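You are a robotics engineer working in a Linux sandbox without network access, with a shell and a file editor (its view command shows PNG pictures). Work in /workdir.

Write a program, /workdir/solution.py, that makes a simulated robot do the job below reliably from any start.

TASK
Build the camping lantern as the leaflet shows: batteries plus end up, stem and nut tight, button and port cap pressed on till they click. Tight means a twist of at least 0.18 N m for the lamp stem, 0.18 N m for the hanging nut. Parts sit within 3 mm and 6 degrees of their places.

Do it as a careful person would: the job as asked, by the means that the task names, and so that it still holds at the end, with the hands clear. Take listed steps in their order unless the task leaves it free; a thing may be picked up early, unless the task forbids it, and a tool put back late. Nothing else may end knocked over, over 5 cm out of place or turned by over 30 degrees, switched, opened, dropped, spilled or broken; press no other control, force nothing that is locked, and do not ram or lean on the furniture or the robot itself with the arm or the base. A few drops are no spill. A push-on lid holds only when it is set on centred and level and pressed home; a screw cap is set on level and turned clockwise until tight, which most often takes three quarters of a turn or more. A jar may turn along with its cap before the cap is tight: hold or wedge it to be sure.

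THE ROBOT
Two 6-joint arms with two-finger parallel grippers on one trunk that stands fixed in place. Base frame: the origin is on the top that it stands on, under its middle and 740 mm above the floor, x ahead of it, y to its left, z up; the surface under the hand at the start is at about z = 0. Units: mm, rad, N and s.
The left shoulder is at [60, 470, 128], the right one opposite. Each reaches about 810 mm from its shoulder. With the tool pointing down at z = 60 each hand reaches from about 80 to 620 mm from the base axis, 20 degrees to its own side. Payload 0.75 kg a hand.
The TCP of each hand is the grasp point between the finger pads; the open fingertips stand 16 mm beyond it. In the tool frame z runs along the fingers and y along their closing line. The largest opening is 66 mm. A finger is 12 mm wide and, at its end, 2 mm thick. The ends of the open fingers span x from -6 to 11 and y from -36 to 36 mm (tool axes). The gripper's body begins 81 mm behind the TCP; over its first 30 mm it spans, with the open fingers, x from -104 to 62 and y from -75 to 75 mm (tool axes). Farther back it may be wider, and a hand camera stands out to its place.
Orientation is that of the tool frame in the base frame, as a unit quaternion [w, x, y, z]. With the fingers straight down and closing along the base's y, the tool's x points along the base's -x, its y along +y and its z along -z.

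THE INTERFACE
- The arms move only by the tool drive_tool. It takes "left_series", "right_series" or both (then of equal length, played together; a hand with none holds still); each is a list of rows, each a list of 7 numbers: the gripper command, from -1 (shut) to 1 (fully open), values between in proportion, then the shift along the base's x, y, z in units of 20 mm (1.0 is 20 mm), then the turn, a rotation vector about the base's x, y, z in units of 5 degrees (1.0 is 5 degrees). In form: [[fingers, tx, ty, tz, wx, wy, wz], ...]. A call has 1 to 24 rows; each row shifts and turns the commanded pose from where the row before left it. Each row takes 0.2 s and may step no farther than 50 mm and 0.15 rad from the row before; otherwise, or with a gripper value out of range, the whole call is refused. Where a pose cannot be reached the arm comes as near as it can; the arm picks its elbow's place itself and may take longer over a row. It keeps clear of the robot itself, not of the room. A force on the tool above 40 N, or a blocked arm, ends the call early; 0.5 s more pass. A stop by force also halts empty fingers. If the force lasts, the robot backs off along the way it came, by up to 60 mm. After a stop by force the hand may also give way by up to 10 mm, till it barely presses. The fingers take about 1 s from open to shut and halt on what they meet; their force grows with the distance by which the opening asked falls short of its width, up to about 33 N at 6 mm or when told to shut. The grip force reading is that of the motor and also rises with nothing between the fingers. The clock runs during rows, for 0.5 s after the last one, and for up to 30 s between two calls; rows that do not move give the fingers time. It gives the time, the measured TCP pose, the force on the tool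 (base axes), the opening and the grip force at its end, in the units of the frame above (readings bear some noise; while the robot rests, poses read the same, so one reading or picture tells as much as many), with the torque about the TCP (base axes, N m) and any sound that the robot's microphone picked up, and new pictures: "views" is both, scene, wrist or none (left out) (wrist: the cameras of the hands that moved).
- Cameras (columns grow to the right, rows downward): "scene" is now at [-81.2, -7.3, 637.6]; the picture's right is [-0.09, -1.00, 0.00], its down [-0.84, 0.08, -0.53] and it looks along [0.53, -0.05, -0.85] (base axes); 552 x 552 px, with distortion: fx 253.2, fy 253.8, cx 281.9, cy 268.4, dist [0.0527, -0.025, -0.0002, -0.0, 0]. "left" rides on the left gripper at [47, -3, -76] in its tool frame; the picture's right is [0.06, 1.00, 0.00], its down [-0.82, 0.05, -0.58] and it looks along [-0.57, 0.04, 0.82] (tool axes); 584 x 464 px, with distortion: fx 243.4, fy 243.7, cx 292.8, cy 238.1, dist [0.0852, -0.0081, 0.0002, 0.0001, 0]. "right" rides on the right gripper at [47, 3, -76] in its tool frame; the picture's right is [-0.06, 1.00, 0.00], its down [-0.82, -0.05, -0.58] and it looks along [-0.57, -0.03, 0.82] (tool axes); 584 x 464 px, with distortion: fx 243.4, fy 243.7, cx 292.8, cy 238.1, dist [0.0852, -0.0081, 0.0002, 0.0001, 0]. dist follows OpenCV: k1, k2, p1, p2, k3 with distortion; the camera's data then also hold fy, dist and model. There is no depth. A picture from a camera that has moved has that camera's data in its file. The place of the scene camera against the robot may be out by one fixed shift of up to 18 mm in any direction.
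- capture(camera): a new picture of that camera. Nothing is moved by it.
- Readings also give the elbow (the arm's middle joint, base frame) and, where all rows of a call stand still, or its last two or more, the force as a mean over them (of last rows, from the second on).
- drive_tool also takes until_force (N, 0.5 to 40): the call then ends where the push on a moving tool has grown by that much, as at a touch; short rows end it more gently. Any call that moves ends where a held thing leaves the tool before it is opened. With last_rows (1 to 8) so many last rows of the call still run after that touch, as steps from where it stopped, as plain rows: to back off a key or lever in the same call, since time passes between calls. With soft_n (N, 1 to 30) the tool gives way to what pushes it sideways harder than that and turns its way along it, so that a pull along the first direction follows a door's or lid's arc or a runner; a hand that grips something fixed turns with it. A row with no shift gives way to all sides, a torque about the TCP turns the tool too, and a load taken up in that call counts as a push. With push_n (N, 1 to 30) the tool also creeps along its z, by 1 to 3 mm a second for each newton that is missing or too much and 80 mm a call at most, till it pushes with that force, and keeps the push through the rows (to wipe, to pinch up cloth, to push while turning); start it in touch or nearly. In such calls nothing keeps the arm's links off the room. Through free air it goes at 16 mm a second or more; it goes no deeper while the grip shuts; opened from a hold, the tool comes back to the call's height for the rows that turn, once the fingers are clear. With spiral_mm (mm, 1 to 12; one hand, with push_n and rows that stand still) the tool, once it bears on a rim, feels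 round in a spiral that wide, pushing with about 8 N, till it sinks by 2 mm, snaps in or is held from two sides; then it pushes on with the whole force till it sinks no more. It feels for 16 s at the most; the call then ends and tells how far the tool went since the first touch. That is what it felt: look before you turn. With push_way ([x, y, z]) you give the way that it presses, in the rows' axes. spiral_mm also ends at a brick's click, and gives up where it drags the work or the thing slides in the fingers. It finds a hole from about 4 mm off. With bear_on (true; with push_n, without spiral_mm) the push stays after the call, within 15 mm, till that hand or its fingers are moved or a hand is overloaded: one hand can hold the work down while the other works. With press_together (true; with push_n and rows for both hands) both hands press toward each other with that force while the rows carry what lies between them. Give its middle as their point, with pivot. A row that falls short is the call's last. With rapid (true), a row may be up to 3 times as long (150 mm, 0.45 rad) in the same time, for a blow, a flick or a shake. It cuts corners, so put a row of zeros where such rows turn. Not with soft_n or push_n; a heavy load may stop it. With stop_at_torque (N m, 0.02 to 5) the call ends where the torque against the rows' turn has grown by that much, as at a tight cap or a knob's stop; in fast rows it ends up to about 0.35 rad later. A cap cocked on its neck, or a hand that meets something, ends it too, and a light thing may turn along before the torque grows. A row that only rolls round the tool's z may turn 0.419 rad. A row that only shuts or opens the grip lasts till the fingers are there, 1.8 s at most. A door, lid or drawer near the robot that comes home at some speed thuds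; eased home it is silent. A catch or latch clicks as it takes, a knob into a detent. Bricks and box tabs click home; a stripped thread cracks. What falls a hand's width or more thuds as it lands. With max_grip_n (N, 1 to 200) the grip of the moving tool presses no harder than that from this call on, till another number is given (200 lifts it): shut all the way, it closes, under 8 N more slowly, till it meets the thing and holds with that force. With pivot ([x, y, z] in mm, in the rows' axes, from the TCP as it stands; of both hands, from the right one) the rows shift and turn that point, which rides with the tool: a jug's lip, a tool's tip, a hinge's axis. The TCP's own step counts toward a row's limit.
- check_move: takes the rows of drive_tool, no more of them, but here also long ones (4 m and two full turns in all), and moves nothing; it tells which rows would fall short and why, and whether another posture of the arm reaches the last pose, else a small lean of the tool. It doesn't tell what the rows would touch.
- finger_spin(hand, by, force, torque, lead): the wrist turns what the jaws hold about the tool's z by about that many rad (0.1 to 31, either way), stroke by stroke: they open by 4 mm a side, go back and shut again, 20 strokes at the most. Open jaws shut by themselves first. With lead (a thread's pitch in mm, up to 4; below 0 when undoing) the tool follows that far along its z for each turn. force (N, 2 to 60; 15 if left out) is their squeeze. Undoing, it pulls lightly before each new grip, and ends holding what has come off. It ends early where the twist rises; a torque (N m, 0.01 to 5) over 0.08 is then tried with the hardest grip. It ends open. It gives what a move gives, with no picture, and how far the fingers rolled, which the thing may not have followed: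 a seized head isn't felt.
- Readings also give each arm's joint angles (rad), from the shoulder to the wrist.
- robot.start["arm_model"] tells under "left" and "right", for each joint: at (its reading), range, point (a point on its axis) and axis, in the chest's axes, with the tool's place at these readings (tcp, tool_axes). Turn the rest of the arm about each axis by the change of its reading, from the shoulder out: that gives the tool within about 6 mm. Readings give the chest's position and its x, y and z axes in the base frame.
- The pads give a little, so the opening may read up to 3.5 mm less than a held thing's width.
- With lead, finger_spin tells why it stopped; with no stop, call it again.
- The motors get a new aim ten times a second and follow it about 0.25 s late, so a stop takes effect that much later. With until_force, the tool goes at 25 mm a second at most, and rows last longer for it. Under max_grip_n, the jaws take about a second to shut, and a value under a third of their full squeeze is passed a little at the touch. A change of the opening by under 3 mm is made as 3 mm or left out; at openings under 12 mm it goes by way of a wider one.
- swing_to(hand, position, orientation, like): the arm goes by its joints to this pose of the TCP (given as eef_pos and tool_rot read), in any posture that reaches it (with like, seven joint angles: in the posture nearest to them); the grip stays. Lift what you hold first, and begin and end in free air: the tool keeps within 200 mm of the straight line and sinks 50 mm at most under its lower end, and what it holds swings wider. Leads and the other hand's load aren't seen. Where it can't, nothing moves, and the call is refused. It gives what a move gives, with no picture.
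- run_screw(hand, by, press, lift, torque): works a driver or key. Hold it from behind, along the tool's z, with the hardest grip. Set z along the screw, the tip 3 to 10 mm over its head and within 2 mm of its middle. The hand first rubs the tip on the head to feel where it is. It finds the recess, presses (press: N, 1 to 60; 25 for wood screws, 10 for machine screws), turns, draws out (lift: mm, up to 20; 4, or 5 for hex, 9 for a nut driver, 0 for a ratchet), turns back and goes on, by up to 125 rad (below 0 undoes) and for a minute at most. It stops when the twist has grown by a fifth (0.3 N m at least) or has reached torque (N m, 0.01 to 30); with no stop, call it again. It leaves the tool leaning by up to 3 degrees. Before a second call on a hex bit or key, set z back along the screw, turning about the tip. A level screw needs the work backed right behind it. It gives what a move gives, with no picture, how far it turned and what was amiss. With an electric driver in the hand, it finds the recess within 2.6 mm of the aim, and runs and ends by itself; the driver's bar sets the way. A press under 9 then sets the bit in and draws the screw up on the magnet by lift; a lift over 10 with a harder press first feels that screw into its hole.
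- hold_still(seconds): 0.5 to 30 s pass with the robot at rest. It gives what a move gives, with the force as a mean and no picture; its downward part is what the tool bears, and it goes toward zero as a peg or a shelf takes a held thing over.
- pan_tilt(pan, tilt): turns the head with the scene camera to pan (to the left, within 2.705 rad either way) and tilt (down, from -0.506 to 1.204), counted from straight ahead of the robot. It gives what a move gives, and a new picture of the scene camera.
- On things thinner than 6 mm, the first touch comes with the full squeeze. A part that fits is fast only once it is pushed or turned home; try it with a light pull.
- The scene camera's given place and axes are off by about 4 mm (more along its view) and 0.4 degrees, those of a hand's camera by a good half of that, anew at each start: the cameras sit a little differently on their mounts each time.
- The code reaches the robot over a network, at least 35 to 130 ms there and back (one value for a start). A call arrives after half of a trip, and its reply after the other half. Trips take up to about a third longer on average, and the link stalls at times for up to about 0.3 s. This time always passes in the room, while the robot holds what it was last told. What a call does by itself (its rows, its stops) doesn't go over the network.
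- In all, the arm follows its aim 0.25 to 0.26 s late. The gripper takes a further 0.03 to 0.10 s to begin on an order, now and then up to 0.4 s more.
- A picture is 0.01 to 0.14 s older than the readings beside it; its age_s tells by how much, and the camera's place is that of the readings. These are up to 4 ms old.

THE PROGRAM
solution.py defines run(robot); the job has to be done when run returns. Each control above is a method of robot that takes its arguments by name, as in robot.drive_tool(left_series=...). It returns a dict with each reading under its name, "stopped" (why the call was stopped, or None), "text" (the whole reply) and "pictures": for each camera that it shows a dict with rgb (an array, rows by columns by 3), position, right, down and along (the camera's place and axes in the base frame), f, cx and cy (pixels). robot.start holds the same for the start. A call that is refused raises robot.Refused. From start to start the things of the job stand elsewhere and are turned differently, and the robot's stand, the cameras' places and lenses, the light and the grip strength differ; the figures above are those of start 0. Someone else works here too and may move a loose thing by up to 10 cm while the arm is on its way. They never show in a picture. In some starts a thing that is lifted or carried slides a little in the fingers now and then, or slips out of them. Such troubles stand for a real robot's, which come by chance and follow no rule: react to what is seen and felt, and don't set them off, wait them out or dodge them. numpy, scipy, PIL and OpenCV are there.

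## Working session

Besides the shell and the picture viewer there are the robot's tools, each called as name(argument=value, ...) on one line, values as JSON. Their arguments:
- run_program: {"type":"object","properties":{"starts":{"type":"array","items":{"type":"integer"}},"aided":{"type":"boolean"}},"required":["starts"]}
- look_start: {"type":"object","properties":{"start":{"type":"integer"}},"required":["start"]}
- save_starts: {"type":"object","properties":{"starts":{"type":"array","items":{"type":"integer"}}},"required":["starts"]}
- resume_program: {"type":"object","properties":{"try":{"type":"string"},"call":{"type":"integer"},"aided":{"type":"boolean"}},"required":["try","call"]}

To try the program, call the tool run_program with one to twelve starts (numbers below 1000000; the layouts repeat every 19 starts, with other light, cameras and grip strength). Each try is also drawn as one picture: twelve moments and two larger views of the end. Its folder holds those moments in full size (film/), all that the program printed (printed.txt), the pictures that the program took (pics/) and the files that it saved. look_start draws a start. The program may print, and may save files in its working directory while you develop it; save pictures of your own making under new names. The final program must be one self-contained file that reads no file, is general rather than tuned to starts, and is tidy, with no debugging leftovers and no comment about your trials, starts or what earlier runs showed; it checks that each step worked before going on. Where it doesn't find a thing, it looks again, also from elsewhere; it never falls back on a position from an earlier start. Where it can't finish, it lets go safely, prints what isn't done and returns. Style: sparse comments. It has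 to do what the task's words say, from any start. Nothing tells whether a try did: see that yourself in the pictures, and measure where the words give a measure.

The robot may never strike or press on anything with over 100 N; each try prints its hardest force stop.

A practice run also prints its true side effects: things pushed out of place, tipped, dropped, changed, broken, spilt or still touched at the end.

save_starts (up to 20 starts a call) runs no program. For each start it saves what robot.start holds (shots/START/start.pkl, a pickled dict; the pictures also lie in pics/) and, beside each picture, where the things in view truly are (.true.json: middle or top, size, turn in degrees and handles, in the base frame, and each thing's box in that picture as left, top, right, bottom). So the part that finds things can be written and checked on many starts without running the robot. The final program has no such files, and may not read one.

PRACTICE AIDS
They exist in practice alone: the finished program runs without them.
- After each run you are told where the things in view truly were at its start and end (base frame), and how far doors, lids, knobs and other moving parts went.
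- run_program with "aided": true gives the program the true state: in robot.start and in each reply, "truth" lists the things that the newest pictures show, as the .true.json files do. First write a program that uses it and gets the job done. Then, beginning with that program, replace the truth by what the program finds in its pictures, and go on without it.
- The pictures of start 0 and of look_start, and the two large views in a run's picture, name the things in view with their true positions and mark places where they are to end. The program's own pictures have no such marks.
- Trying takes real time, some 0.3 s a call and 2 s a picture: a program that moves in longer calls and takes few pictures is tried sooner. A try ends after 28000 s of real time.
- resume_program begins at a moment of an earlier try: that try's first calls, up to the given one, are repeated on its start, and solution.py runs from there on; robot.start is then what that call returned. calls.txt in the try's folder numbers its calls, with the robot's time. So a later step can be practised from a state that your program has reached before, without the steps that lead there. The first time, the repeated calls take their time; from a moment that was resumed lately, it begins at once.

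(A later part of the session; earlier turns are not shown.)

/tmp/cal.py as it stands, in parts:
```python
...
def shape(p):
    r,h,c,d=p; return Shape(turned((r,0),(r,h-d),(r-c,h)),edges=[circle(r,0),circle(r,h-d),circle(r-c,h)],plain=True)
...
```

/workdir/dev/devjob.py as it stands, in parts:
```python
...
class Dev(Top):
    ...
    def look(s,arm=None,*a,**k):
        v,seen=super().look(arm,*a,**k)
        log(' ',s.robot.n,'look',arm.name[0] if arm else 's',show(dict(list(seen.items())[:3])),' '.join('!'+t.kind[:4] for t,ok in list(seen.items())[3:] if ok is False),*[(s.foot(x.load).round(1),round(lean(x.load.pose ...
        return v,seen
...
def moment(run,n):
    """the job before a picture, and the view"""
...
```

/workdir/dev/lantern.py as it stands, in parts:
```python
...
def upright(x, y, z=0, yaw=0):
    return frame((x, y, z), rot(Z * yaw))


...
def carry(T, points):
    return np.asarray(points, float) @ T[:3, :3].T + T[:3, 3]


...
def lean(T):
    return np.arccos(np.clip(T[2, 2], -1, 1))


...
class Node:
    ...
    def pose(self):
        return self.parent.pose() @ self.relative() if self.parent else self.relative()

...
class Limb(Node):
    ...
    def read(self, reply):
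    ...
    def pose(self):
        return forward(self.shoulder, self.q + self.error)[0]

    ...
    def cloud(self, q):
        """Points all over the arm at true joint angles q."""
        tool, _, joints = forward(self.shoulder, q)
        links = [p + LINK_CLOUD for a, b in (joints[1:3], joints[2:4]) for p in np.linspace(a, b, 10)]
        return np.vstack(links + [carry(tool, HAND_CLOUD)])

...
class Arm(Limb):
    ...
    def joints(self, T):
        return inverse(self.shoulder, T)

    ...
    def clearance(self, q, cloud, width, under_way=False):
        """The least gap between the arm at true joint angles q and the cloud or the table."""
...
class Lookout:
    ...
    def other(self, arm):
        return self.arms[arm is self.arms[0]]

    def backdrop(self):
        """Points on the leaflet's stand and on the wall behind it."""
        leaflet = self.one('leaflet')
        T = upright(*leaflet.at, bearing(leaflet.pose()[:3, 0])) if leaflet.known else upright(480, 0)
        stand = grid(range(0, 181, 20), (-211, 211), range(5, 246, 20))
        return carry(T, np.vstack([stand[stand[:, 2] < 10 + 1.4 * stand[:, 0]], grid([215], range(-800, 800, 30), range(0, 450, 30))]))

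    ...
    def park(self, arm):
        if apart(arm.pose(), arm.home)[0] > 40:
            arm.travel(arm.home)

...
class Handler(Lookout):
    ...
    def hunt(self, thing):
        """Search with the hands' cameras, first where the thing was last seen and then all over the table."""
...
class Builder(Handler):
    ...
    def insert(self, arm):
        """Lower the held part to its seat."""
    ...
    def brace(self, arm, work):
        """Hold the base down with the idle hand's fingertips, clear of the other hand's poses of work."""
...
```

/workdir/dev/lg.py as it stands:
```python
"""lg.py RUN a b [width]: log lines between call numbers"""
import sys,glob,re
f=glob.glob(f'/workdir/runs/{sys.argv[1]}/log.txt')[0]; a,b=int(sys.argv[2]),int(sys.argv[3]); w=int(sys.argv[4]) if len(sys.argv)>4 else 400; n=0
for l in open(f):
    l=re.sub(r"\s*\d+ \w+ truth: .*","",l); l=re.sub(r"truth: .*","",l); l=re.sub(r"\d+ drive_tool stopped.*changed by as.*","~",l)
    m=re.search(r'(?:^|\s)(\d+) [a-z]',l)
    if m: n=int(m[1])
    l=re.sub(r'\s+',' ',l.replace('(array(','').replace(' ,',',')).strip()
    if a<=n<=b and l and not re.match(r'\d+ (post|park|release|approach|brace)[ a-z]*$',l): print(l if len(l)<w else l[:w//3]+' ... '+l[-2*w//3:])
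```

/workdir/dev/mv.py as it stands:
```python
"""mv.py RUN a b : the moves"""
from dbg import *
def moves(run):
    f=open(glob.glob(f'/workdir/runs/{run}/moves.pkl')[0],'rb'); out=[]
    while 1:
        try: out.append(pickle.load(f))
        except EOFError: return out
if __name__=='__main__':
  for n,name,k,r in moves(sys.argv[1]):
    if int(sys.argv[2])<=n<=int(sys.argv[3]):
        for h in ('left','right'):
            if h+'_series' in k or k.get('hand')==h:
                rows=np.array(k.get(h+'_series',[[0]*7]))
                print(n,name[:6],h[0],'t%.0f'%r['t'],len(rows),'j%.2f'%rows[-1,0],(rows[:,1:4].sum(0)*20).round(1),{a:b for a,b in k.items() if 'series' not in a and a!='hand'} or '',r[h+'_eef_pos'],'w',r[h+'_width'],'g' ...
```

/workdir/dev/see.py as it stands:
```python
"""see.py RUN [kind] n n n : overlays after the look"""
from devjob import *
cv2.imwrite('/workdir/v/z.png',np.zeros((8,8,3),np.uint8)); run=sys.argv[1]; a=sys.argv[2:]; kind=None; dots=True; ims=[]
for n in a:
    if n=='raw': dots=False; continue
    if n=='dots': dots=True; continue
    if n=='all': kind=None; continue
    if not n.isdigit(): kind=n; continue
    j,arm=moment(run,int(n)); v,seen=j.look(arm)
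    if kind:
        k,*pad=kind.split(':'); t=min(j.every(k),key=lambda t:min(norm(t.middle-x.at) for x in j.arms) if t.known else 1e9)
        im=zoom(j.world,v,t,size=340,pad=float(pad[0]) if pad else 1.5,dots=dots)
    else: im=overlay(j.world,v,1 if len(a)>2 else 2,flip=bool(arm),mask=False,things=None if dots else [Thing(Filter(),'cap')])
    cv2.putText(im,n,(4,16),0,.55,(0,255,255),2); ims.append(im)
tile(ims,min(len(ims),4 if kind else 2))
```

```bash
cd /workdir/dev; python lg.py 040_start55 262 345 200; python see.py 040_start55 battery:2.5 270 272 274 280 282 307 309 311
```

```text
262 look l base:0.86,0
263 look r base:0.75,0 diff:0.72,0
battery True [ 0.5 -0. 11.9] 0.0
264 install battery [ 0.5 -0. 11.9] tilt 0.0
264 install battery
264 survey
269 look s leaf:0.88,0 base:0.82,1 hood:0.71,0 !cap
269 survey
269 pick l battery -69 -20
272 look l batt:0.82,3 cove:0.84,0
274 look l !batt:0.71,1 cove:0.94,0
274 pick l battery -69 -20 TROUBLE the battery is not where it was
274 install battery TROUBLE the battery is not where it was
274 install battery
274 survey
277 look s leaf:0.89,0 hood:0.71,0 cove:0.76,0
277 survey
277 pick l battery -69 -20
280 look l batt:0.85,2 cove:0.79,0
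282 look l !batt:0.73,1 cove:0.94,0
282 pick l battery -69 -20 TROUBLE the battery is not where it was
282 install battery TROUBLE the battery is not where it was
282 install battery
282 survey
285 look s leaf:0.89,0 hood:0.71,0 cove:0.78,0
285 survey
285 pick l battery -69 -20
288 look l batt:0.86,2 cove:0.84,0
290 look l !batt:0.75,1 cove:0.94,0
290 pick l battery -69 -20 TROUBLE the battery is not where it was
290 install battery TROUBLE the battery is not where it was
290 install battery
290 survey
293 look s leaf:0.89,0 hood:0.72,0 cove:0.78,0
293 survey
293 hunt battery
296 look l
296 hunt battery [145. 327. 24.] lean 0 yaw 0
296 pick l battery -54 -20
299 look l batt:0.85,0 cove:0.86,1
301 look l !batt:0.69,1 cove:0.94,0
301 pick l battery -54 -20 TROUBLE the battery is not where it was
301 install battery TROUBLE the battery is not where it was
301 install battery
301 survey
304 look s leaf:0.89,0 hood:0.71,0 cove:0.78,0
304 survey
304 hunt battery
307 look l rack:0.53,0
309 look l rack:0.53,0
311 look l cove:0.83,0
311 hunt battery TROUBLE the ends of the battery cannot be told apart
311 install battery TROUBLE the ends of the battery cannot be told apart
311 install battery
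311 survey
314 look s leaf:0.88,0 hood:0.71,0 cove:0.79,0
314 survey
314 hunt battery
316 look l rack:0.60,1
319 look l cove:0.85,0
322 look l rack:0.61,1 stem:0.76,0
324 look l cove:0.81,0 rack:0.58,4
326 look l rack:0.50,0
328 look l cove:0.83,0 rack:0.61,0
331 look l
334 look l cove:0.80,0 rack:0.66,0
336 look l cove:0.80,0 rack:0.62,0 !rod
338 look l rack:0.49,0
338 hunt battery TROUBLE the ends of the battery cannot be told apart
338 install battery TROUBLE the ends of the battery cannot be told apart
338 install battery
338 survey
341 look s leaf:0.88,0 hood:0.72,0 cove:0.78,0
341 survey
341 hunt battery
344 look l cove:0.85,0
```

View /workdir/v/z.png

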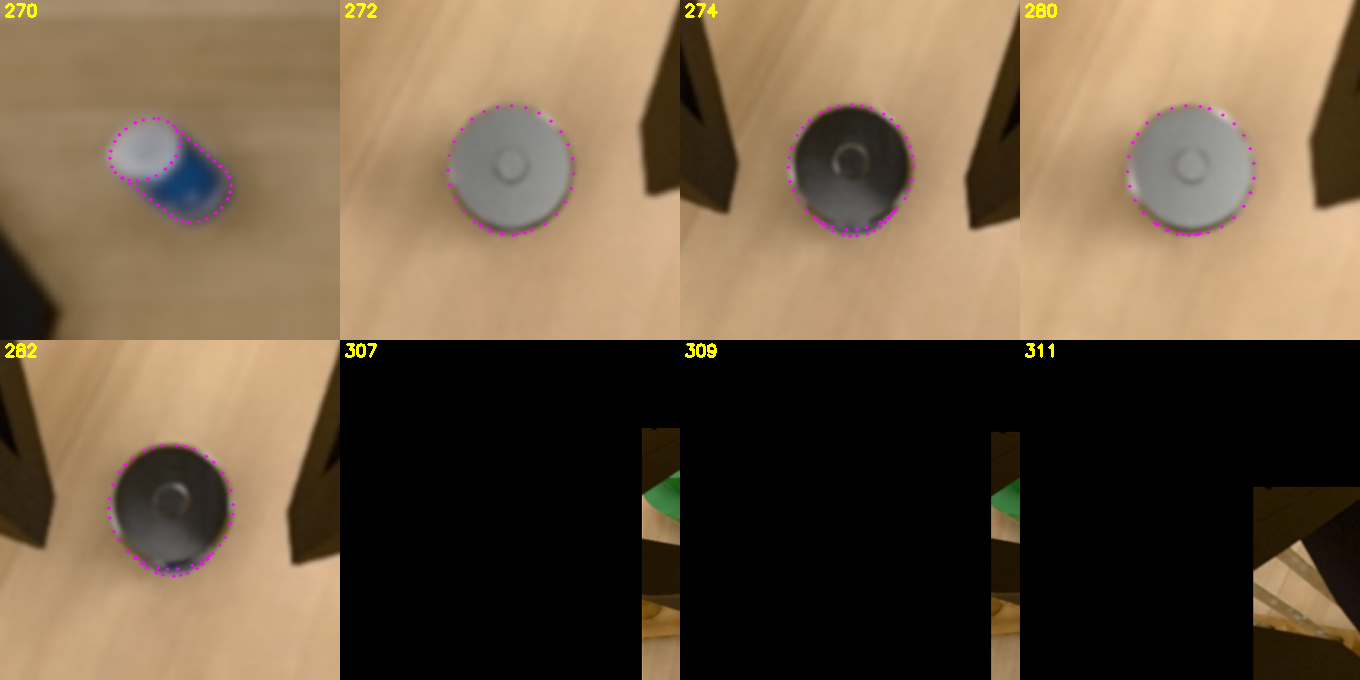

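```bash
cd /workdir/dev; python lg.py 040_start40 905 932 200;  python lg.py 040_start40 1120 1140 200; python lg.py 040_start40 1280 1320 200; python see.py 040_start40 1286 1287 1294 1300
```

```text
907 look l rod:0.75,0 base:0.79,1
912 look l rod:0.72,0 rack:0.63,0 [-300.4, 144.2, 65.6]), 0.3, 0.72413176, 4.4)
912 pick l rod -39 20 w4.4
917 look l base:0.91,0 !butt [ 39., -44.1, 83.6]), 1.6, 0.929678, 4.4)
918 look r base:0.68,1 !butt [ 38.1, -43.1, 84.8]), 1.3, 0.891871, 4.4)
(1.7 0.1 77.0 F6)(0.1 0.8 60.0 F6)(-0.3 0.5 51.5 F6) 922 look l base:0.75,0 !stem !butt [ 38.4, -38.3, 51.1]), 2.2, 0.91598755, 4.4)
923 look r base:0.68,0 !butt [ 37.8, -37.7, 51.5]), 2.3, 0.81132746, 4.4)
923 post r TROUBLE no free way for the right arm
923 install rod TROUBLE no free way for the right arm
923 install rod
923 survey
923 park l TROUBLE no free way for the left arm
925 park l TROUBLE no free way for the left arm
926 look s base:0.79,0 hood:0.81,0 !cove !seal !cap [ 37.5, -38.1, 51.5]), 2.4, None, 4.4)
926 survey
930 look l base:0.87,0 !butt [ 39.6, -38.5, 90.9]), 0.3, 0.9258157, 4.4)
931 look r base:0.72,1 !butt [ 39., -37.9, 91.5]), 0.0, 0.9062994, 4.4)
1120 look r hood:0.76,2
1121 look l base:0.61,0 hood:0.87,3
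nut True [ -0. 0.6 218.5] 1.3
1128 look r base:0.96,0 hood:0.82,0 !cap
1129 look l hood:0.84,0
1130 brace l TROUBLE no free way for the left arm
1130 install nut TROUBLE no free way for the left arm
1131 install nut
1131 survey
1136 look s leaf:0.86,0 base:0.80,0 hood:0.75,0 !cove !seal !nut !cap
1136 survey
[34.6 -0.15S z239.0][34.5 0.06 z239.0][34.6 0.08 z239.0][34.8 0.24 z239.0][35.0 0.26 z239.0][35.6 0.46 z239.0] 1283 look r hood:0.83,1 !nut
1284 look l base:0.75,3 hood:0.95,1 cove:0.66,5
nut False [ -0. -0. 212.] 0.0
1285 survey
1290 look s leaf:0.86,0 base:0.82,1 hood:0.70,0 !cove !seal !cap
1292 look s leaf:0.88,0 base:0.83,0 hood:0.72,1 !cove !seal !cap
1294 look s leaf:0.93,1 base:0.80,1 hood:0.67,0 !seal !cap
1294 survey
1294 install nut TROUBLE the nut fell off
1294 install nut
1294 survey
1296 look s leaf:0.95,1 base:0.79,0 hood:0.71,0 !cove !seal !cap
1296 survey
1296 hunt nut
1296 hunt nut TROUBLE no free way for the right arm
1296 install nut TROUBLE no free way for the right arm
1296 install nut
1296 survey
1297 look s leaf:0.95,0 base:0.80,0 hood:0.71,0 !cove !seal !cap
1299 look s leaf:0.95,1 base:0.86,0 hood:0.71,0 !cove !seal !cap
1301 look s leaf:0.95,1 base:0.81,0 hood:0.70,1 !seal !cap
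1301 survey
1301 hunt nut
1301 hunt nut TROUBLE no free way for the right arm
1301 install nut TROUBLE no free way for the right arm
1301 install nut
1301 survey
1303 look s leaf:0.95,0 base:0.81,0 hood:0.67,0 !cove !seal !cap
1303 survey
1303 hunt nut
1303 hunt nut TROUBLE no free way for the right arm
1303 install nut TROUBLE no free way for the right arm
1303 install nut
1303 survey
1304 look s leaf:0.95,0 base:0.81,0 hood:0.70,0 !cove !seal !cap
1306 look s leaf:0.95,0 base:0.85,0 hood:0.71,0 !cove !seal !cap
1308 look s leaf:0.95,0 base:0.82,0 hood:0.70,0 !seal !cap
1308 survey
1308 hunt nut
1308 hunt nut TROUBLE no free way for the right arm
1308 install nut TROUBLE no free way for the right arm
1308 install nut
1308 survey
1310 look s leaf:0.95,0 base:0.83,0 hood:0.69,0 !cove !seal !cap
1312 look s leaf:0.95,0 base:0.83,0 hood:0.69,0 !cove !seal !cap
1314 look s leaf:0.95,0 base:0.79,0 hood:0.70,1 !seal !cap
1314 survey
1314 hunt nut
1314 hunt nut TROUBLE no free way for the right arm
1314 install nut TROUBLE no free way for the right arm
1314 install nut
1314 survey
1316 look s leaf:0.95,0 base:0.81,0 hood:0.70,1 !cove !seal !cap
1316 survey
1316 hunt nut
1316 hunt nut TROUBLE no free way for the right arm
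1316 install nut TROUBLE no free way for the right arm
1316 install nut
1316 survey
1317 look s leaf:0.95,0 base:0.83,0 hood:0.70,0 !cove !seal !cap
1317 survey
1317 hunt nut
1317 hunt nut TROUBLE no free way for the right arm
1317 install nut TROUBLE no free way for the right arm
Stopped because no free way for the right arm. Not done: nut.
END 1317
```

View /workdir/v/z.png

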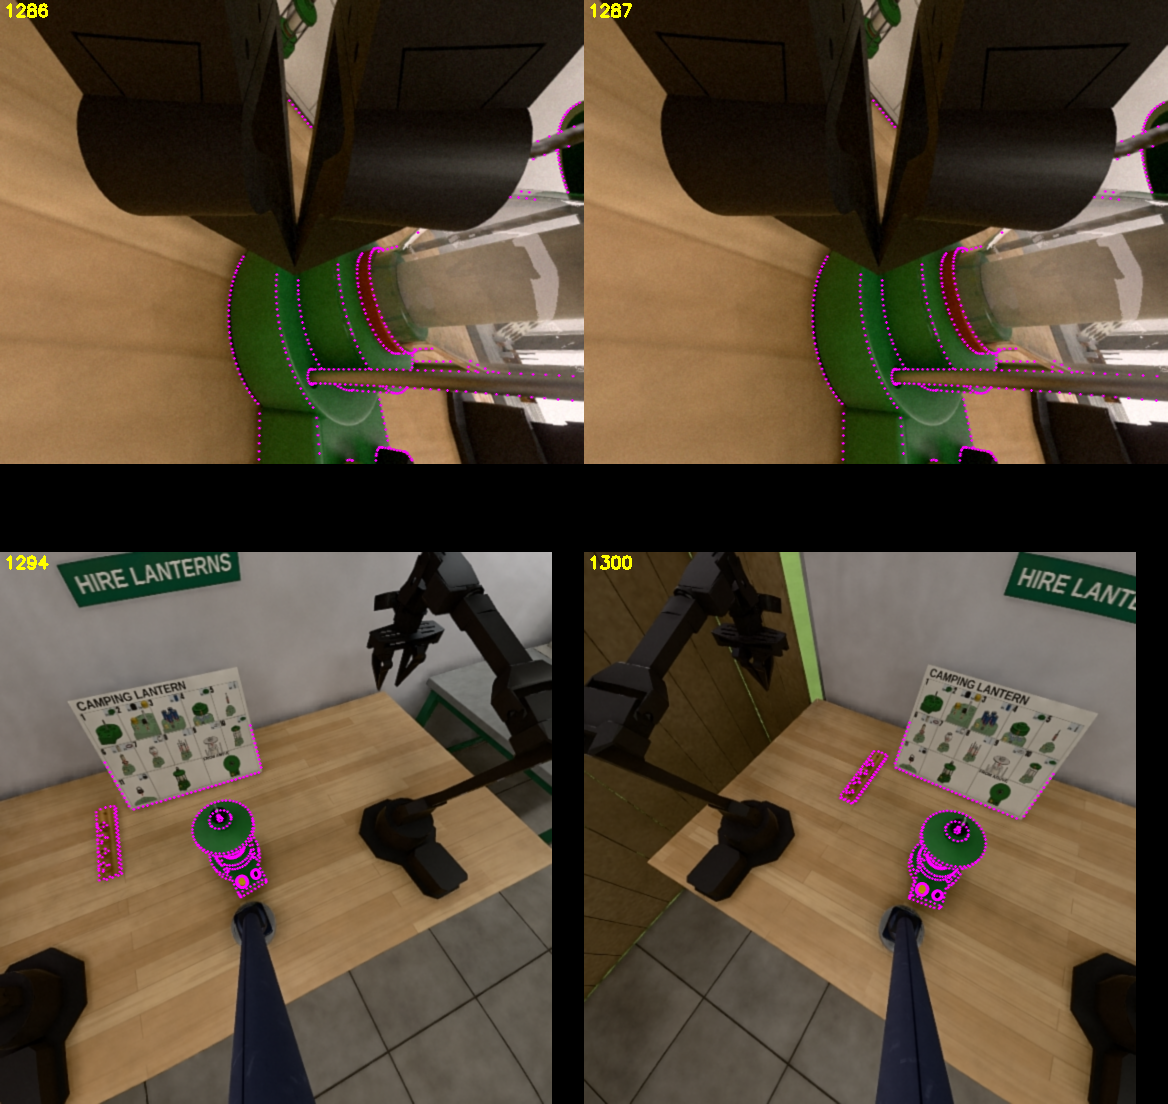

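```bash
cd /workdir/dev; cat > /tmp/nf.py <<'E'
import sys; sys.path.insert(0,'/workdir/dev')
from devjob import *
from mv import moves
def at(run,n):
    """job at call n: last picture before, then readings"""
    f=max(int(f[-8:-4]) for f in glob.glob(f'/workdir/runs/{run}/st/*.pkl') if int(f[-8:-4])<=n)
    j,arm=moment(run,f); j.look(arm)
    for m,name,k,r in moves(run):
        if f<m<=n:
            for a in j.arms: a.read(r)
    return j
def why(arm,q,w):
    j=arm.job; o={}
    far=np.array([[0,0,3000.]]); base=arm.clearance(q,far,w,True); o['self']=base
    for t in j.things:
        if t.known and t is not arm.load: o[t.kind]=min(o.get(t.kind,99),arm.clearance(q,np.vstack([far,carry(t.pose(),t.shape.cloud)]),w,True))
    a=j.other(arm); o['arm']=arm.clearance(q,a.cloud(a.q+a.error),w,True); o['back']=arm.clearance(q,j.backdrop(),w,True); o['fix']=arm.clearance(q,np.vstack(FIXTURES),w,True)
    return sorted((round(v,1),k) for k,v in o.items())[:3]
class Done(Exception): pass
_t=Arm.travel
def travel(s,T):
    w=s.width if s.load else s.opening
    print(s.name,'start',(s.q+s.error).round(2),s.at.round(),why(s,s.q+s.error,w),'\n  goal',s.joints(T).round(2),T[:3,3].round(),why(s,s.joints(T),w))
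    t0=time.time()
    try: _t(s,T)
    except Trouble as e: print(e)
    print('%.1fs'%(time.time()-t0))
    raise Done
Arm.travel=travel; Arm.drive=lambda s,path,**k:print('path',len(path))
if __name__=='__main__':
  for run,n,h in (('040_start40',1130,0),('040_start108',571,1),('040_start109',573,1)):
    j=at(run,n); arm=j.arms[1-h]
    with contextlib.suppress(Done): j.brace(j.arms[h],[arm.pose() @ upright(0, 0, 10, a) for a in np.arange(0, 2 * PI, 0.4)])
  j=at('040_start40',923)
  with contextlib.suppress(Done): j.park(j.arms[0])
  with contextlib.suppress(Done): j.park(j.arms[1])
  j=at('040_start40',1296)
  with contextlib.suppress(Done): print(j.one('nut').at); j.hunt(j.one('nut'))
E
python /tmp/nf.py
```

```text
left start [-1.78 -0.01  1.73  0.88  1.17 -1.41] [112.  37. 255.] [(17.3, 'arm'), (44.2, 'back'), (44.2, 'base')] 
  goal [-1.05  0.04  2.32 -1.56  0.44  0.4 ] [189.  72.  85.] [(30.6, 'cover'), (36.0, 'base'), (39.8, 'battery')]
no free way for the left arm
0.6s
right start [ 1.74  0.17  1.91 -1.23  1.03  1.88] [145. -15. 167.] [(30.3, 'arm'), (30.3, 'back'), (30.3, 'base')] 
  goal [ 0.83  0.3   1.94  1.19  0.79 -0.3 ] [275. -42.  85.] [(30.2, 'cover'), (36.3, 'base'), (39.4, 'battery')]
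no free way for the right arm
1.2s
right start [ 1.85 -0.01  1.92 -0.95  1.12  1.63] [ 94. -57. 204.] [(24.2, 'arm'), (24.2, 'back'), (24.2, 'base')] 
  goal [0.86 0.17 2.13 1.24 0.78 2.74] [224. -74.  85.] [(30.2, 'cover'), (36.4, 'base'), (39.7, 'battery')]
path 95
1.5s
left start [-1.3   0.6   0.79 -0.28  1.6   0.95] [155. -67. 207.] [(4.3, 'cover'), (8.2, 'globe'), (14.0, 'base')] 
  goal [ 0.12 -0.32  1.67  0.    1.79 -0.  ] [312. 500. 298.] [(60.0, 'arm'), (60.0, 'back'), (60.0, 'base')]
no free way for the left arm
0.2s
right start [ 0.74  0.16  2.34  1.43  1.02 -2.39] [ 192. -123.   76.] [(21.5, 'arm'), (28.8, 'base'), (29.3, 'cover')] 
  goal [-0.12 -0.32  1.67  0.    1.79  0.  ] [ 312. -500.  298.] [(60.0, 'arm'), (60.0, 'back'), (60.0, 'base')]
path 24
0.0s
[102.62  -8.71  16.4 ]
right start [-0.12 -0.32  1.65  0.01  1.8   0.  ] [ 314. -499.  301.] [(60.0, 'arm'), (60.0, 'back'), (60.0, 'base')] 
  goal [ 1.6   0.17  1.95 -0.32  0.65  0.68] [ 86. -29.  76.] [(3.7, 'arm'), (3.7, 'back'), (3.7, 'base')]
no free way for the right arm
1.8s
```

```bash
cd /workdir/dev; python lg.py 040_start108 715 850 420 | grep -v survey | sed -n '1,14p;28,70p'
```

```text
715 look r cove:0.84,0 !stem
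716 look l base:0.76,1 cove:0.65,0
seal True [ 0.8 -0.1 85.9] 1.1
717 install seal [ 0.8 -0.1 85.9] tilt 1.1
717 install diffuser
722 look s leaf:0.86,0 base:0.82,0 hood:0.75,0 !cove !butt !cap
722 pick l diffuser 66 30
725 look l diff:0.88,0
727 look l diff:0.83,1
730 look l diff:0.69,2
734 look l diff:0.69,1 [279.4, 14.6, 60.6]), 0.7, 0.6945676, 34.7)
734 pick l diffuser 66 30 w34.7
739 look l [ 1.1, 0.4, 238. ]), 2.2, 0.8082316, 34.7)
740 look r base:0.97,0 cove:0.80,1 stem:0.70,0 [ 1.6, 0.4, 239.1]), 2.1, 0.7237211, 34.7)
793 look r [-533.5, -64.4, 53.2]), 0.2, 0.27926043, 57.0)
793 pick r globe -38 40 w57.0
798 look r [ -1.5, -0.4, 247.3]), 1.1, 0.37088916, 57.0)
799 look l base:0.61,2 cove:0.65,2 !butt !glob [ -1.9, -0.2, 247.3]), 1.1, False, 57.0)
(0.7 -0.3 233.4 F9)(0.5 -0.1 218.5 F8)(0.3 0.3 208.1 F8)(-0.5 0.2 196.0 F6)(-0.8 0.8 184.7 F6)(-0.4 0.9 172.9 F5)(0.4 1.6 159.9 F4)(-0.1 0.5 149.1 F4)(-1.1 1.2 137.4 F3)(0.2 -0.1 127.3 F4)(0.4 0.6 116.5 F2)(0.4 0.2 108.6 F4)(-0.4 1.2 98.1 F4) 813 look r !base:0.71,0 cove:0.46,1 !diff !seal !butt !cap [ 1.2, -3.4, 96.8]), 1.3, 0.4189652, 57.0)
814 look l base:0.62,1 cove:0.65,0 !butt !glob [ 1.2, -3.4, 96.8]), 1.3, False, 57.0)
(0.3 -1.7 94.9 F1)(1.2 -3.5 94.7 F9)(0.7 -2.5 94.8 F2)(0.7 -2.4 94.8 F11)(0.3 -2.5 94.4 F5)(-0.8 -0.7 94.1 F10)(-0.7 -1.2 94.0 F11)(0.2 -2.0 ... 8 F14)(-0.2 -1.6 93.6 F14)(-0.7 -1.3 93.0 F12)(-0.7 -1.2 92.7 F13)(-0.4 -1.0 91.5 F18)(-0.6 -1.3 89.1 F19)(-0.7 -1.4 86.5 F18)(0.0 -2.2 85.0 F19)(-0.1 -2.0 83.4 F14)~(0.5 -2.9 82.9 F6)(0.8 -3.2 82.9 F7)(-0.9 -1.6 82.7 F1)(-0.4 -1.8 82.6 F8)(-0.1 -2.2 82.5 F8)(-0.8 -1.3 82.3 F3)~~
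845 look r
846 look l base:0.62,1 cove:0.62,0 !butt
globe False [ 0. 0. 78.] 0.0
847 install globe [ 0. 0. 78.] tilt 0.0
847 install rod
```

```bash
cd /workdir/dev; python mv.py 040_start108 832 844; python see.py 040_start108 globe:1.1 799 814 raw seal:2 814 846 dots globe:1.1 813 845 raw 813 846
```

```text
832 drive_ r t1501 4 j-1.00 [-2.   0.  -2.1]  [239.9, 37.6, 188.3] w 57.0 g 17.2 F [3.3, 8.9, 6.4]  
833 drive_ r t1502 4 j-1.00 [-1.3 -0.7 -1.5]  [240.0, 37.5, 188.3] w 57.0 g 17.2 F [4.5, 10.8, 7.4]  
834 drive_ r t1504 4 j-1.00 [-1.6 -1.6 -2.2]  [239.0, 36.4, 188.1] w 57.0 g 17.1 F [0.4, 1.1, 1.4]  
835 drive_ r t1505 4 j-1.00 [-0.5  0.8 -0.7]  [239.3, 36.5, 188.0] w 56.8 g 16.9 F [4.2, 7.3, 7.8]  
836 drive_ r t1506 4 j-1.00 [-0.9 -0.  -1.5]  [239.4, 36.7, 187.9] w 56.8 g 16.7 F [4.4, 8.1, 7.7]  
837 drive_ r t1508 4 j-1.00 [-1.  -0.2 -1.5]  [238.9, 35.9, 187.7] w 56.8 g 17.6 F [1.1, -1.4, 2.9]  
838 drive_ r t1509 12 j-1.00 [ 0.  0. 18.] {'until_force': 0.5} [238.6, 35.7, 188.0] w 56.8 g 17.1 F [1.7, 3.5, 3.3] stopped in row 3 (right hand): the force on the tool changed 
839 drive_ r t1512 10 j-1.00 [0. 0. 0.] {'push_n': 27, 'push_way': [0, 0, -1]} [242.6, 42.4, 184.7] w 56.6 g 16.7 F [0.7, -1.1, 29.6]  
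840 drive_ r t1512 12 j-1.00 [ 0.  0. 18.] {'until_force': 0.5} [242.7, 42.7, 184.9] w 56.6 g 16.9 F [0.5, 1.6, 3.6] stopped in row 1 (right hand): the force on the tool changed 
841 drive_ r t1515 9 j-1.00 [0. 0. 0.] {'max_grip_n': 1} [242.7, 42.7, 185.0] w 56.8 g 3.9 F [-0.4, -2.1, -1.6]  
842 drive_ r t1517 9 j1.00 [0. 0. 0.] {'max_grip_n': 1} [242.9, 42.4, 185.0] w 66.0 g 0.1 F [0.7, -0.9, -1.6]  
843 drive_ r t1518 1 j1.00 [0. 0. 0.] {'max_grip_n': 200} [242.9, 42.4, 185.0] w 66.0 g 0.0 F [1.0, -1.3, -0.8]  
844 drive_ r t1520 5 j1.00 [-0.6 -0.2 39.9]  [242.0, 41.8, 212.3] w 66.0 g 0.1 F [0.5, 3.2, -7.3]  
```

View /workdir/v/z.png

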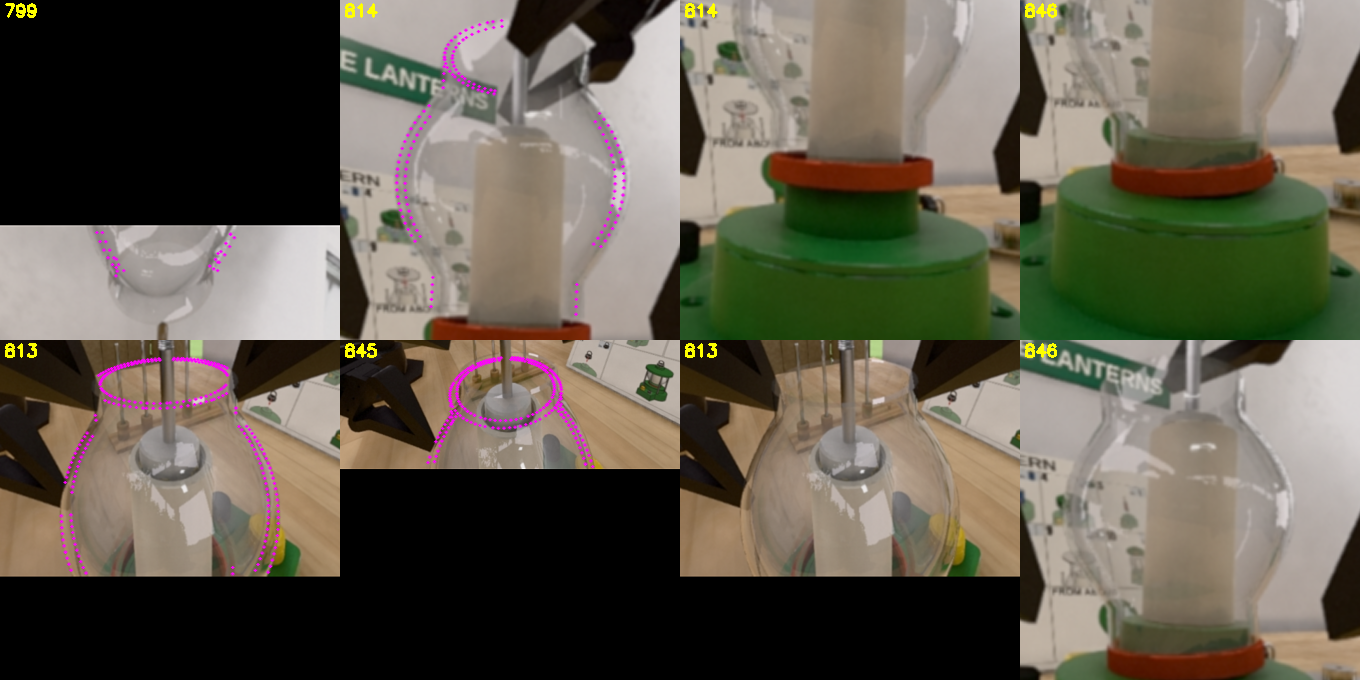

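```bash
cd /workdir/dev; cat > /tmp/gl.py <<'E'
import sys; sys.path.insert(0,'/workdir/dev')
from devjob import *
from mv import moves
import re
for d in sorted(glob.glob('/workdir/runs/040_*')+glob.glob('/workdir/runs/039_*')):
    run=d.split('/')[-1]; M=moves(run)
    ns=[n for n,name,k,r in M if k.get('push_n')==27]
    if not ns: continue
    n=ns[-1]; pics=sorted(int(f[-8:-4]) for f in glob.glob(d+'/st/*.pkl')); f=max(p for p in pics if p<n)
    j,arm=moment(run,f); j.look(arm); g=j.one('globe'); a=g.parent; o=[]
    for m,name,k,r in M:
        if f<m<=n+1:
            for x in j.arms: x.read(r)
            if m in(n-1,n): o.append(carry(inv(j.base.pose()),carry(g.pose(),Z*96)).round(1))
    # free fit of the seal afterwards
    f=[p for p in pics if p>n][1]; j,arm=moment(run,f); s=j.one('seal'); s.put(j.base,upright(0,0,70.5),np.array([.5,.5,2.5,.05,.05,0])); v,seen=j.look(arm,j.base)
    print(run[:3],run[9:],*o,'seal z %.1f tilt %.1f'%(s.at[2],lean(s.pose())/DEG),seen.get(s))
E
python /tmp/gl.py
```

```text
039 104 [  3.   -0.9 175.9] [ -2.9   0.1 174.2] seal z 69.2 tilt 1.9 0.7326822
039 106 [ -0.6   0.3 176. ] [  1.2   4.  175.3] seal z 70.4 tilt 1.7 0.8950597
039 21 [ -0.6  -0.3 177.1] [ -1.3   1.9 176.4] seal z 70.1 tilt 2.0 0.9352845
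039 25 [  0.9  -0.1 178.4] [  5.3  -0.2 176.6] seal z 70.1 tilt 2.4 0.7775802
039 26 [ -1.9  -0.6 175.2] [  2.3  -0.9 174.3] seal z 70.4 tilt 2.2 0.73797387
039 29 [ -3.5  -0.6 176.6] [-12.5  -0.6 178.2] seal z 70.8 tilt 2.0 0.91341984
039 30 [ -0.2   2.8 176.3] [ -6.4   4.  175.8] seal z 71.2 tilt 2.8 0.71030295
039 33 [  2.3   0.4 178.5] [ -5.5  -1.  175.2] seal z 70.5 tilt 1.5 0.71045065
039 34 [  2.   -2.3 176.3] [  6.2  -8.8 177.9] seal z 70.5 tilt 1.6 0.72937167
039 46 [ -0.5  -0.7 175. ] [  3.2   2.6 175.4] seal z 70.5 tilt 0.5 0.47786874
040 108 [ -0.9  -0.5 178.6] [  4.7  -6.5 175.9] seal z 70.3 tilt 3.3 0.57005477
040 109 [ -0.9   0.  178.3] [ -6.9   3.6 177.7] seal z 71.4 tilt 1.7 0.8377714
040 110 [  0.8  -4.5 177.2] [  2.7 -11.8 177.5] seal z 71.0 tilt 2.7 0.79170066
040 23 [ -0.2   0.3 174.9] [ -3.9   0.9 176.3] seal z 69.8 tilt 1.4 0.8536374
040 37 [ -0.7   1.4 178.5] [ -4.1   8.2 175.9] seal z 72.0 tilt 4.4 0.666256
040 40 [ -1.4  -0.  175.8] [ -6.6   1.8 175.2] seal z 71.1 tilt 2.1 0.70636255
040 45 [  0.1   0.4 174.3] [  5.1  -1.5 175.6] seal z 69.0 tilt 1.6 0.7988152
040 48 [ -1.8  -1.2 175.9] [ -9.4  -0.6 177.3] seal z 70.5 tilt 1.7 0.8071001
040 65 [ -0.1  -2.3 178.1] [  1.3   0.7 175.4] seal z 69.2 tilt 1.4 0.7240825
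```

```bash
cd /workdir/dev; python lg.py 040_start110 240 268 300 | grep -v survey; python mv.py 040_start110 255 266; python lg.py 040_start110 1180 1310 330 | grep -v survey
```

```text
241 look l batt:0.86,1 leaf:0.96,24 !cove
243 look l batt:0.76,0 leaf:0.95,3
247 look l batt:0.74,1 !leaf:0.97,2
251 look l !batt:0.19,8 leaf:0.93,1 !cove [ 72.1, -430., 67.2]), 89.7, False, 24.6)
251 pick l battery 97 0 w24.6
254 look l !batt:0.23,11 [ 254.8, -120.4, 83.9]), 89.7, False, 24.6)
266 drive_tool stopped: stopped in row 4 (left hand): the force on the tool passed its limit a
266 move battery TROUBLE the left arm stopped in row 4 (left hand): the force on the tool passed its
266 install battery TROUBLE the left arm stopped in row 4 (left hand): the force on the tool passed its
266 install battery
255 drive_ l t478 4 j-1.00 [ -2.3   7.5 -22.4]  [102.0, 279.4, 72.4] w 24.6 g 31.3 F [-0.5, -1.5, 5.4]  
256 drive_ l t480 4 j-1.00 [  0.3   0.1 -19.4]  [101.9, 278.5, 52.0] w 24.6 g 30.9 F [0.4, -1.1, 4.5]  
257 drive_ l t481 4 j-1.00 [ -0.7   0.4 -18.6]  [101.3, 278.7, 34.6] w 24.6 g 31.3 F [-0.1, -0.7, 5.7]  
258 drive_ l t482 4 j-1.00 [-0.8 -0.9 -1.8]  [101.4, 278.3, 32.5] w 24.6 g 30.8 F [0.6, -1.3, 5.7]  
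259 drive_ l t484 4 j-1.00 [-0.2 -0.5 -3. ]  [101.2, 277.5, 29.3] w 24.6 g 30.6 F [0.8, -2.0, 5.7]  
260 drive_ l t485 4 j-1.00 [-0.1  0.  -2.9]  [101.0, 277.2, 26.1] w 24.6 g 31.0 F [0.7, -1.2, 3.4]  
261 drive_ l t487 4 j-1.00 [-0.1  0.2 -2.9]  [100.8, 277.3, 23.5] w 24.6 g 31.0 F [-0.2, -2.6, 6.2]  
262 drive_ l t488 4 j-1.00 [-0.   0.1 -2.9]  [100.6, 276.9, 20.8] w 24.6 g 30.8 F [0.0, -1.8, 6.0]  
263 drive_ l t490 4 j-1.00 [ 0.1  0.4 -2.9]  [100.6, 276.2, 19.6] w 24.6 g 31.2 F [0.0, -0.1, 16.8]  
264 drive_ l t491 4 j-1.00 [ 0.8  1.  -2.9]  [100.2, 276.1, 18.4] w 24.6 g 31.2 F [-3.8, 3.3, 24.9]  
265 drive_ l t492 4 j-1.00 [ 0.6  1.  -3. ]  [100.1, 275.8, 15.8] w 24.5 g 30.8 F [-3.2, 0.1, 25.3]  
266 drive_ l t494 4 j-1.00 [ 0.2  1.  -2.9]  [100.0, 276.1, 15.4] w 23.0 g 31.1 F [1.1, 3.2, 4.3] stopped in row 4 (left hand): the force on the tool passed i 
(-0.7 -2.8 50.1 F5)(-0.2 -1.0 47.7 F5)(0.2 -0.7 46.1 F5)(-0.3 -0.4 43.6 F5)(-0.2 -0.3 41.7 F5)(-1.2 1.4 41.5 F8)(-2.0 3.8 41.5 F12)(-2.3 3.6 41.5 F14)(-1.9 3.2 41.4 F16)~ 1181 look l base:0.90,0 [ 36.9, -35.4, 60.5]), 0.5, None, 4.6)
1182 look r base:0.72,0 cove:0.55,1 stem:0.83,1 [ 44.8, -43.7, 62.7]), 3.9, 0.47929502, 4.6)
(1.3 -2.7 53.3 F4)(0.5 -1.3 50.8 F4) 1185 look l base:0.81,0 [ 38.1, -39.3, 52.9]), 0.7, None, 4.6)
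1186 look r base:0.73,0 cove:0.55,0 stem:0.70,0 [ 40.5, -41.3, 53.2]), 1.7, 0.5220146, 4.6)
1189 look l base:0.79,0 [ 40.3, -40.8, 53.4]), 1.6, None, 4.6)
1190 look r base:0.66,1 [ 40.5, -42.4, 54.3]), 0.9, 0.847068, 4.6)
(0.8 -3.2 53.4 F3)(-0.6 -0.9 50.8 F3)(0.3 0.7 48.5 F4)(-0.1 0.9 47.9 F2)(-0.2 0.5 46.6 F4)(-1.0 0.9 46.3 F5)(-1.5 0.9 46.3 F8)(-1.3 1.4 46.0 F8)(-1.5 2.4 46.0 F8)~ 1202 look l base:0.71,0 [ 42.2, -40., 59.3]), 0.3, None, 4.6)
1203 look r base:0.65,0 !rod [ 42.2, -40., 59.3]), 0.3, False, 4.6)
(-0.5 0.1 53.2 F-5)(-0.8 -0.3 51.9 F0)(0.3 -0.2 50.0 F-2) 1207 look l base:0.87,0 [ 38.6, -38.5, 49.9]), 0.5, None, 4.6)
1208 look r base:0.66,0 [ 41.7, -52.1, 59.6]), 0.8, 0.87498003, 4.6)
1211 look l base:0.88,0 !rod [ 41.6, -52., 59.6]), 0.8, False, 4.6)
1212 look r base:0.70,1 cove:0.56,0 stem:0.77,0 !rod [ 41.6, -52., 59.6]), 0.8, False, 4.6)
(2.8 -7.7 58.3 F1)(1.5 -1.3 56.1 F2)(1.0 0.2 54.1 F0)(0.0 -0.2 53.4 F3)(0.3 0.9 51.0 F-0)(0.2 0.7 49.8 F0)(1.0 0.7 46.5 F-1)(0.8 0.7 46.0 F0)(1.4 0.3 43.1 F6)(0.6 0.7 42.9 F9)(-0.8 2.4 42.5 F12)(-1.6 3.1 42.2 F15)(-1.4 2.8 42.3 F15)~ 1228 look l base:0.91,0 !rod [ 37.9, -35.8, 60.3]), 0.5, False, 4.6)
1229 look r base:0.71,0 cove:0.53,0 stem:0.63,0 [ 39.7, -35.3, 62.7]), 1.3, 0.8908132, 4.6)
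(-1.2 2.1 55.1 F3)(-1.9 2.6 53.8 F2)(-1.9 2.8 53.8 F4)(-1.7 2.7 53.8 F8)~ 1235 look l base:0.96,0 !rod [ 36.7, -35.8, 53.4]), 1.2, False, 4.6)
1236 look r base:0.70,0 cove:0.53,0 stem:0.74,0 [ 38.1, -37.1, 53.4]), 0.5, 0.6403752, 4.6)
1239 look l base:0.96,3 !rod [ 39.7, -37.3, 53.4]), 0.4, False, 4.6)
1240 look r base:0.68,0 !rod [ 39.7, -37.3, 53.4]), 0.4, False, 4.6)
(1.4 0.5 53.4 F0)(-1.1 -0.4 53.1 F4)(-2.0 2.6 52.6 F1)(-1.8 2.9 52.5 F5)~ 1247 look l base:0.95,0 !rod [ 37.4, -34.5, 90. ]), 0.6, False, 4.6)
1248 look r base:0.65,1 !rod [ 37.4, -34.5, 90. ]), 0.5, False, 4.6)
1248 install rod TROUBLE the rod does not go on
1248 install rod
1252 look s leaf:0.79,0 base:0.82,0 hood:0.74,0 !cove !rod !seal !cap [ 208.5, -451.5, 187.5]), 25.5, False, 4.6)
1252 lay_aside l
1254 look l !rod:0.22,3 [ 284.4, -229.7, 71. ]), 0.4, False, 4.6)
1276 lay_aside l
1276 install rod TROUBLE the rod was badly held
1276 install rod
1278 look s leaf:0.79,0 base:0.81,0 hood:0.74,0 !cove !rod !seal !cap
1278 pick l rod -27 -20
1280 look l rod:0.51,3 rack:0.71,5
1282 look l rod:0.47,5 !rack:0.43,7
1286 look l !rod:0.12,0 rack:0.72,15
1290 pick l rod -27 -20 TROUBLE the rod is not in the grip
1290 install rod TROUBLE the rod is not in the grip
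1290 install rod
1292 look s leaf:0.79,0 base:0.82,0 hood:0.74,0 !cove !rod !seal !cap
1292 pick l rod -27 -20
1294 look l rod:0.52,0 rack:0.68,6
1296 look l rod:0.57,4 !rack:0.37,5
1300 look l !rod:0.19,4 rack:0.61,15
1304 pick l rod -27 -20 TROUBLE the rod is not in the grip
1304 install rod TROUBLE the rod is not in the grip
1304 install rod
1306 look s leaf:0.79,0 base:0.82,0 hood:0.74,0 !cove !rod !seal !cap
1306 pick l rod -27 -20
1308 look l !rod:0.38,0 rack:0.71,2
1308 pick l rod -27 -20 TROUBLE the rod is not where it was
1308 install rod TROUBLE the rod is not where it was
1308 install rod
1310 look s leaf:0.79,0 base:0.81,0 hood:0.75,0 !cove !rod !seal !cap
1310 hunt rod
```

```bash
cd /workdir/dev; python lg.py 040_start110 1140 1172 330 | grep -v survey; python see.py 040_start110 battery:1.6 247 251 rod:0.7 1152 1162 1163 1182 1208 1254 1282 1286 1308 1313
```

```text
1141 look s leaf:0.77,0 base:0.83,0 hood:0.74,0 !cove !seal !cap
1141 pick l rod -27 -20
1143 look l rod:0.80,0 rack:0.62,0
1145 look l rod:0.69,0 rack:0.59,0
1148 look l rod:0.72,2
1153 look l rod:0.92,0 rack:0.69,1 [ 288.8, -229.9, 68.1]), 0.7, 0.9152269, 4.5)
1153 pick l rod -27 -20 w4.5
1157 look l base:0.92,0 leaf:0.67,0 !cove:0.63,0 [ 43.3, -43.6, 88.8]), 1.9, None, 4.5)
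1158 look r base:0.66,1 [ 43.9, -46.8, 89. ]), 2.9, 0.7821233, 4.5)
(-1.7 -1.4 77.9 F4)(0.3 -0.7 66.2 F5)(0.7 -1.0 54.1 F5)(0.7 0.4 52.3 F4)(-0.0 0.5 51.1 F5) 1164 look l base:0.83,0 [ 38.8, -38.1, 51. ]), 0.8, None, 4.5)
1165 look r base:0.70,0 [ 40.2, -45., 51.5]), 3.1, 0.6829016, 4.5)
1168 look l base:0.76,0 [ 40.3, -45., 51.5]), 3.1, None, 4.5)
1169 look r base:0.74,1 cove:0.55,0 stem:0.76,0 [ 39.5, -44.7, 51.5]), 2.9, 0.74221504, 4.5)
```

View /workdir/v/z.png

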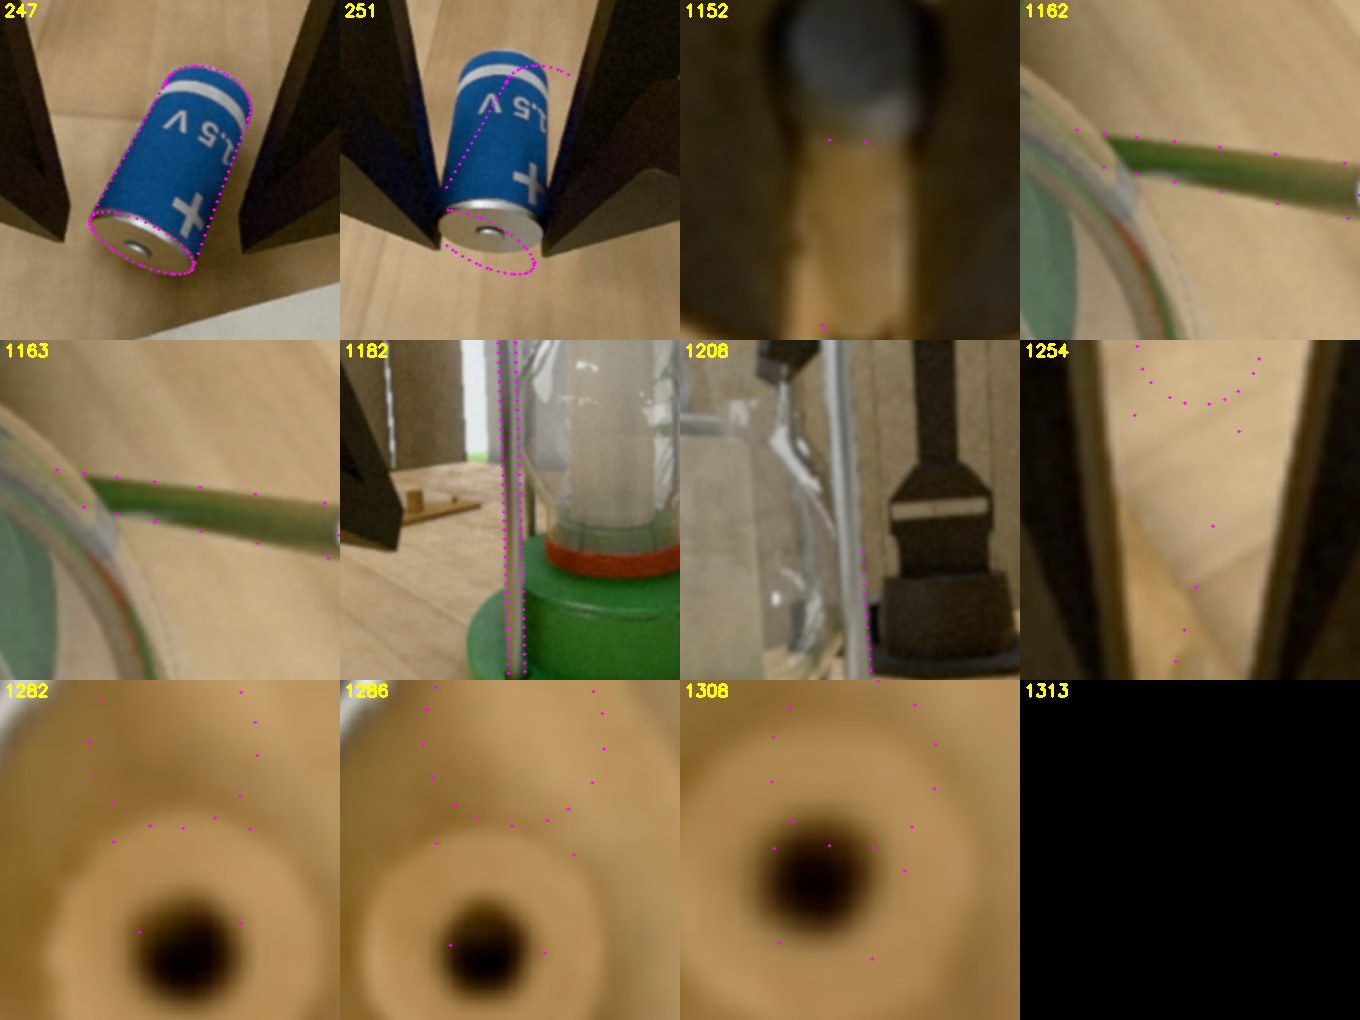

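```bash
cd /workdir/dev; python see.py 040_start110 1158 1165 1169 1190
```

```text
(no output)
```

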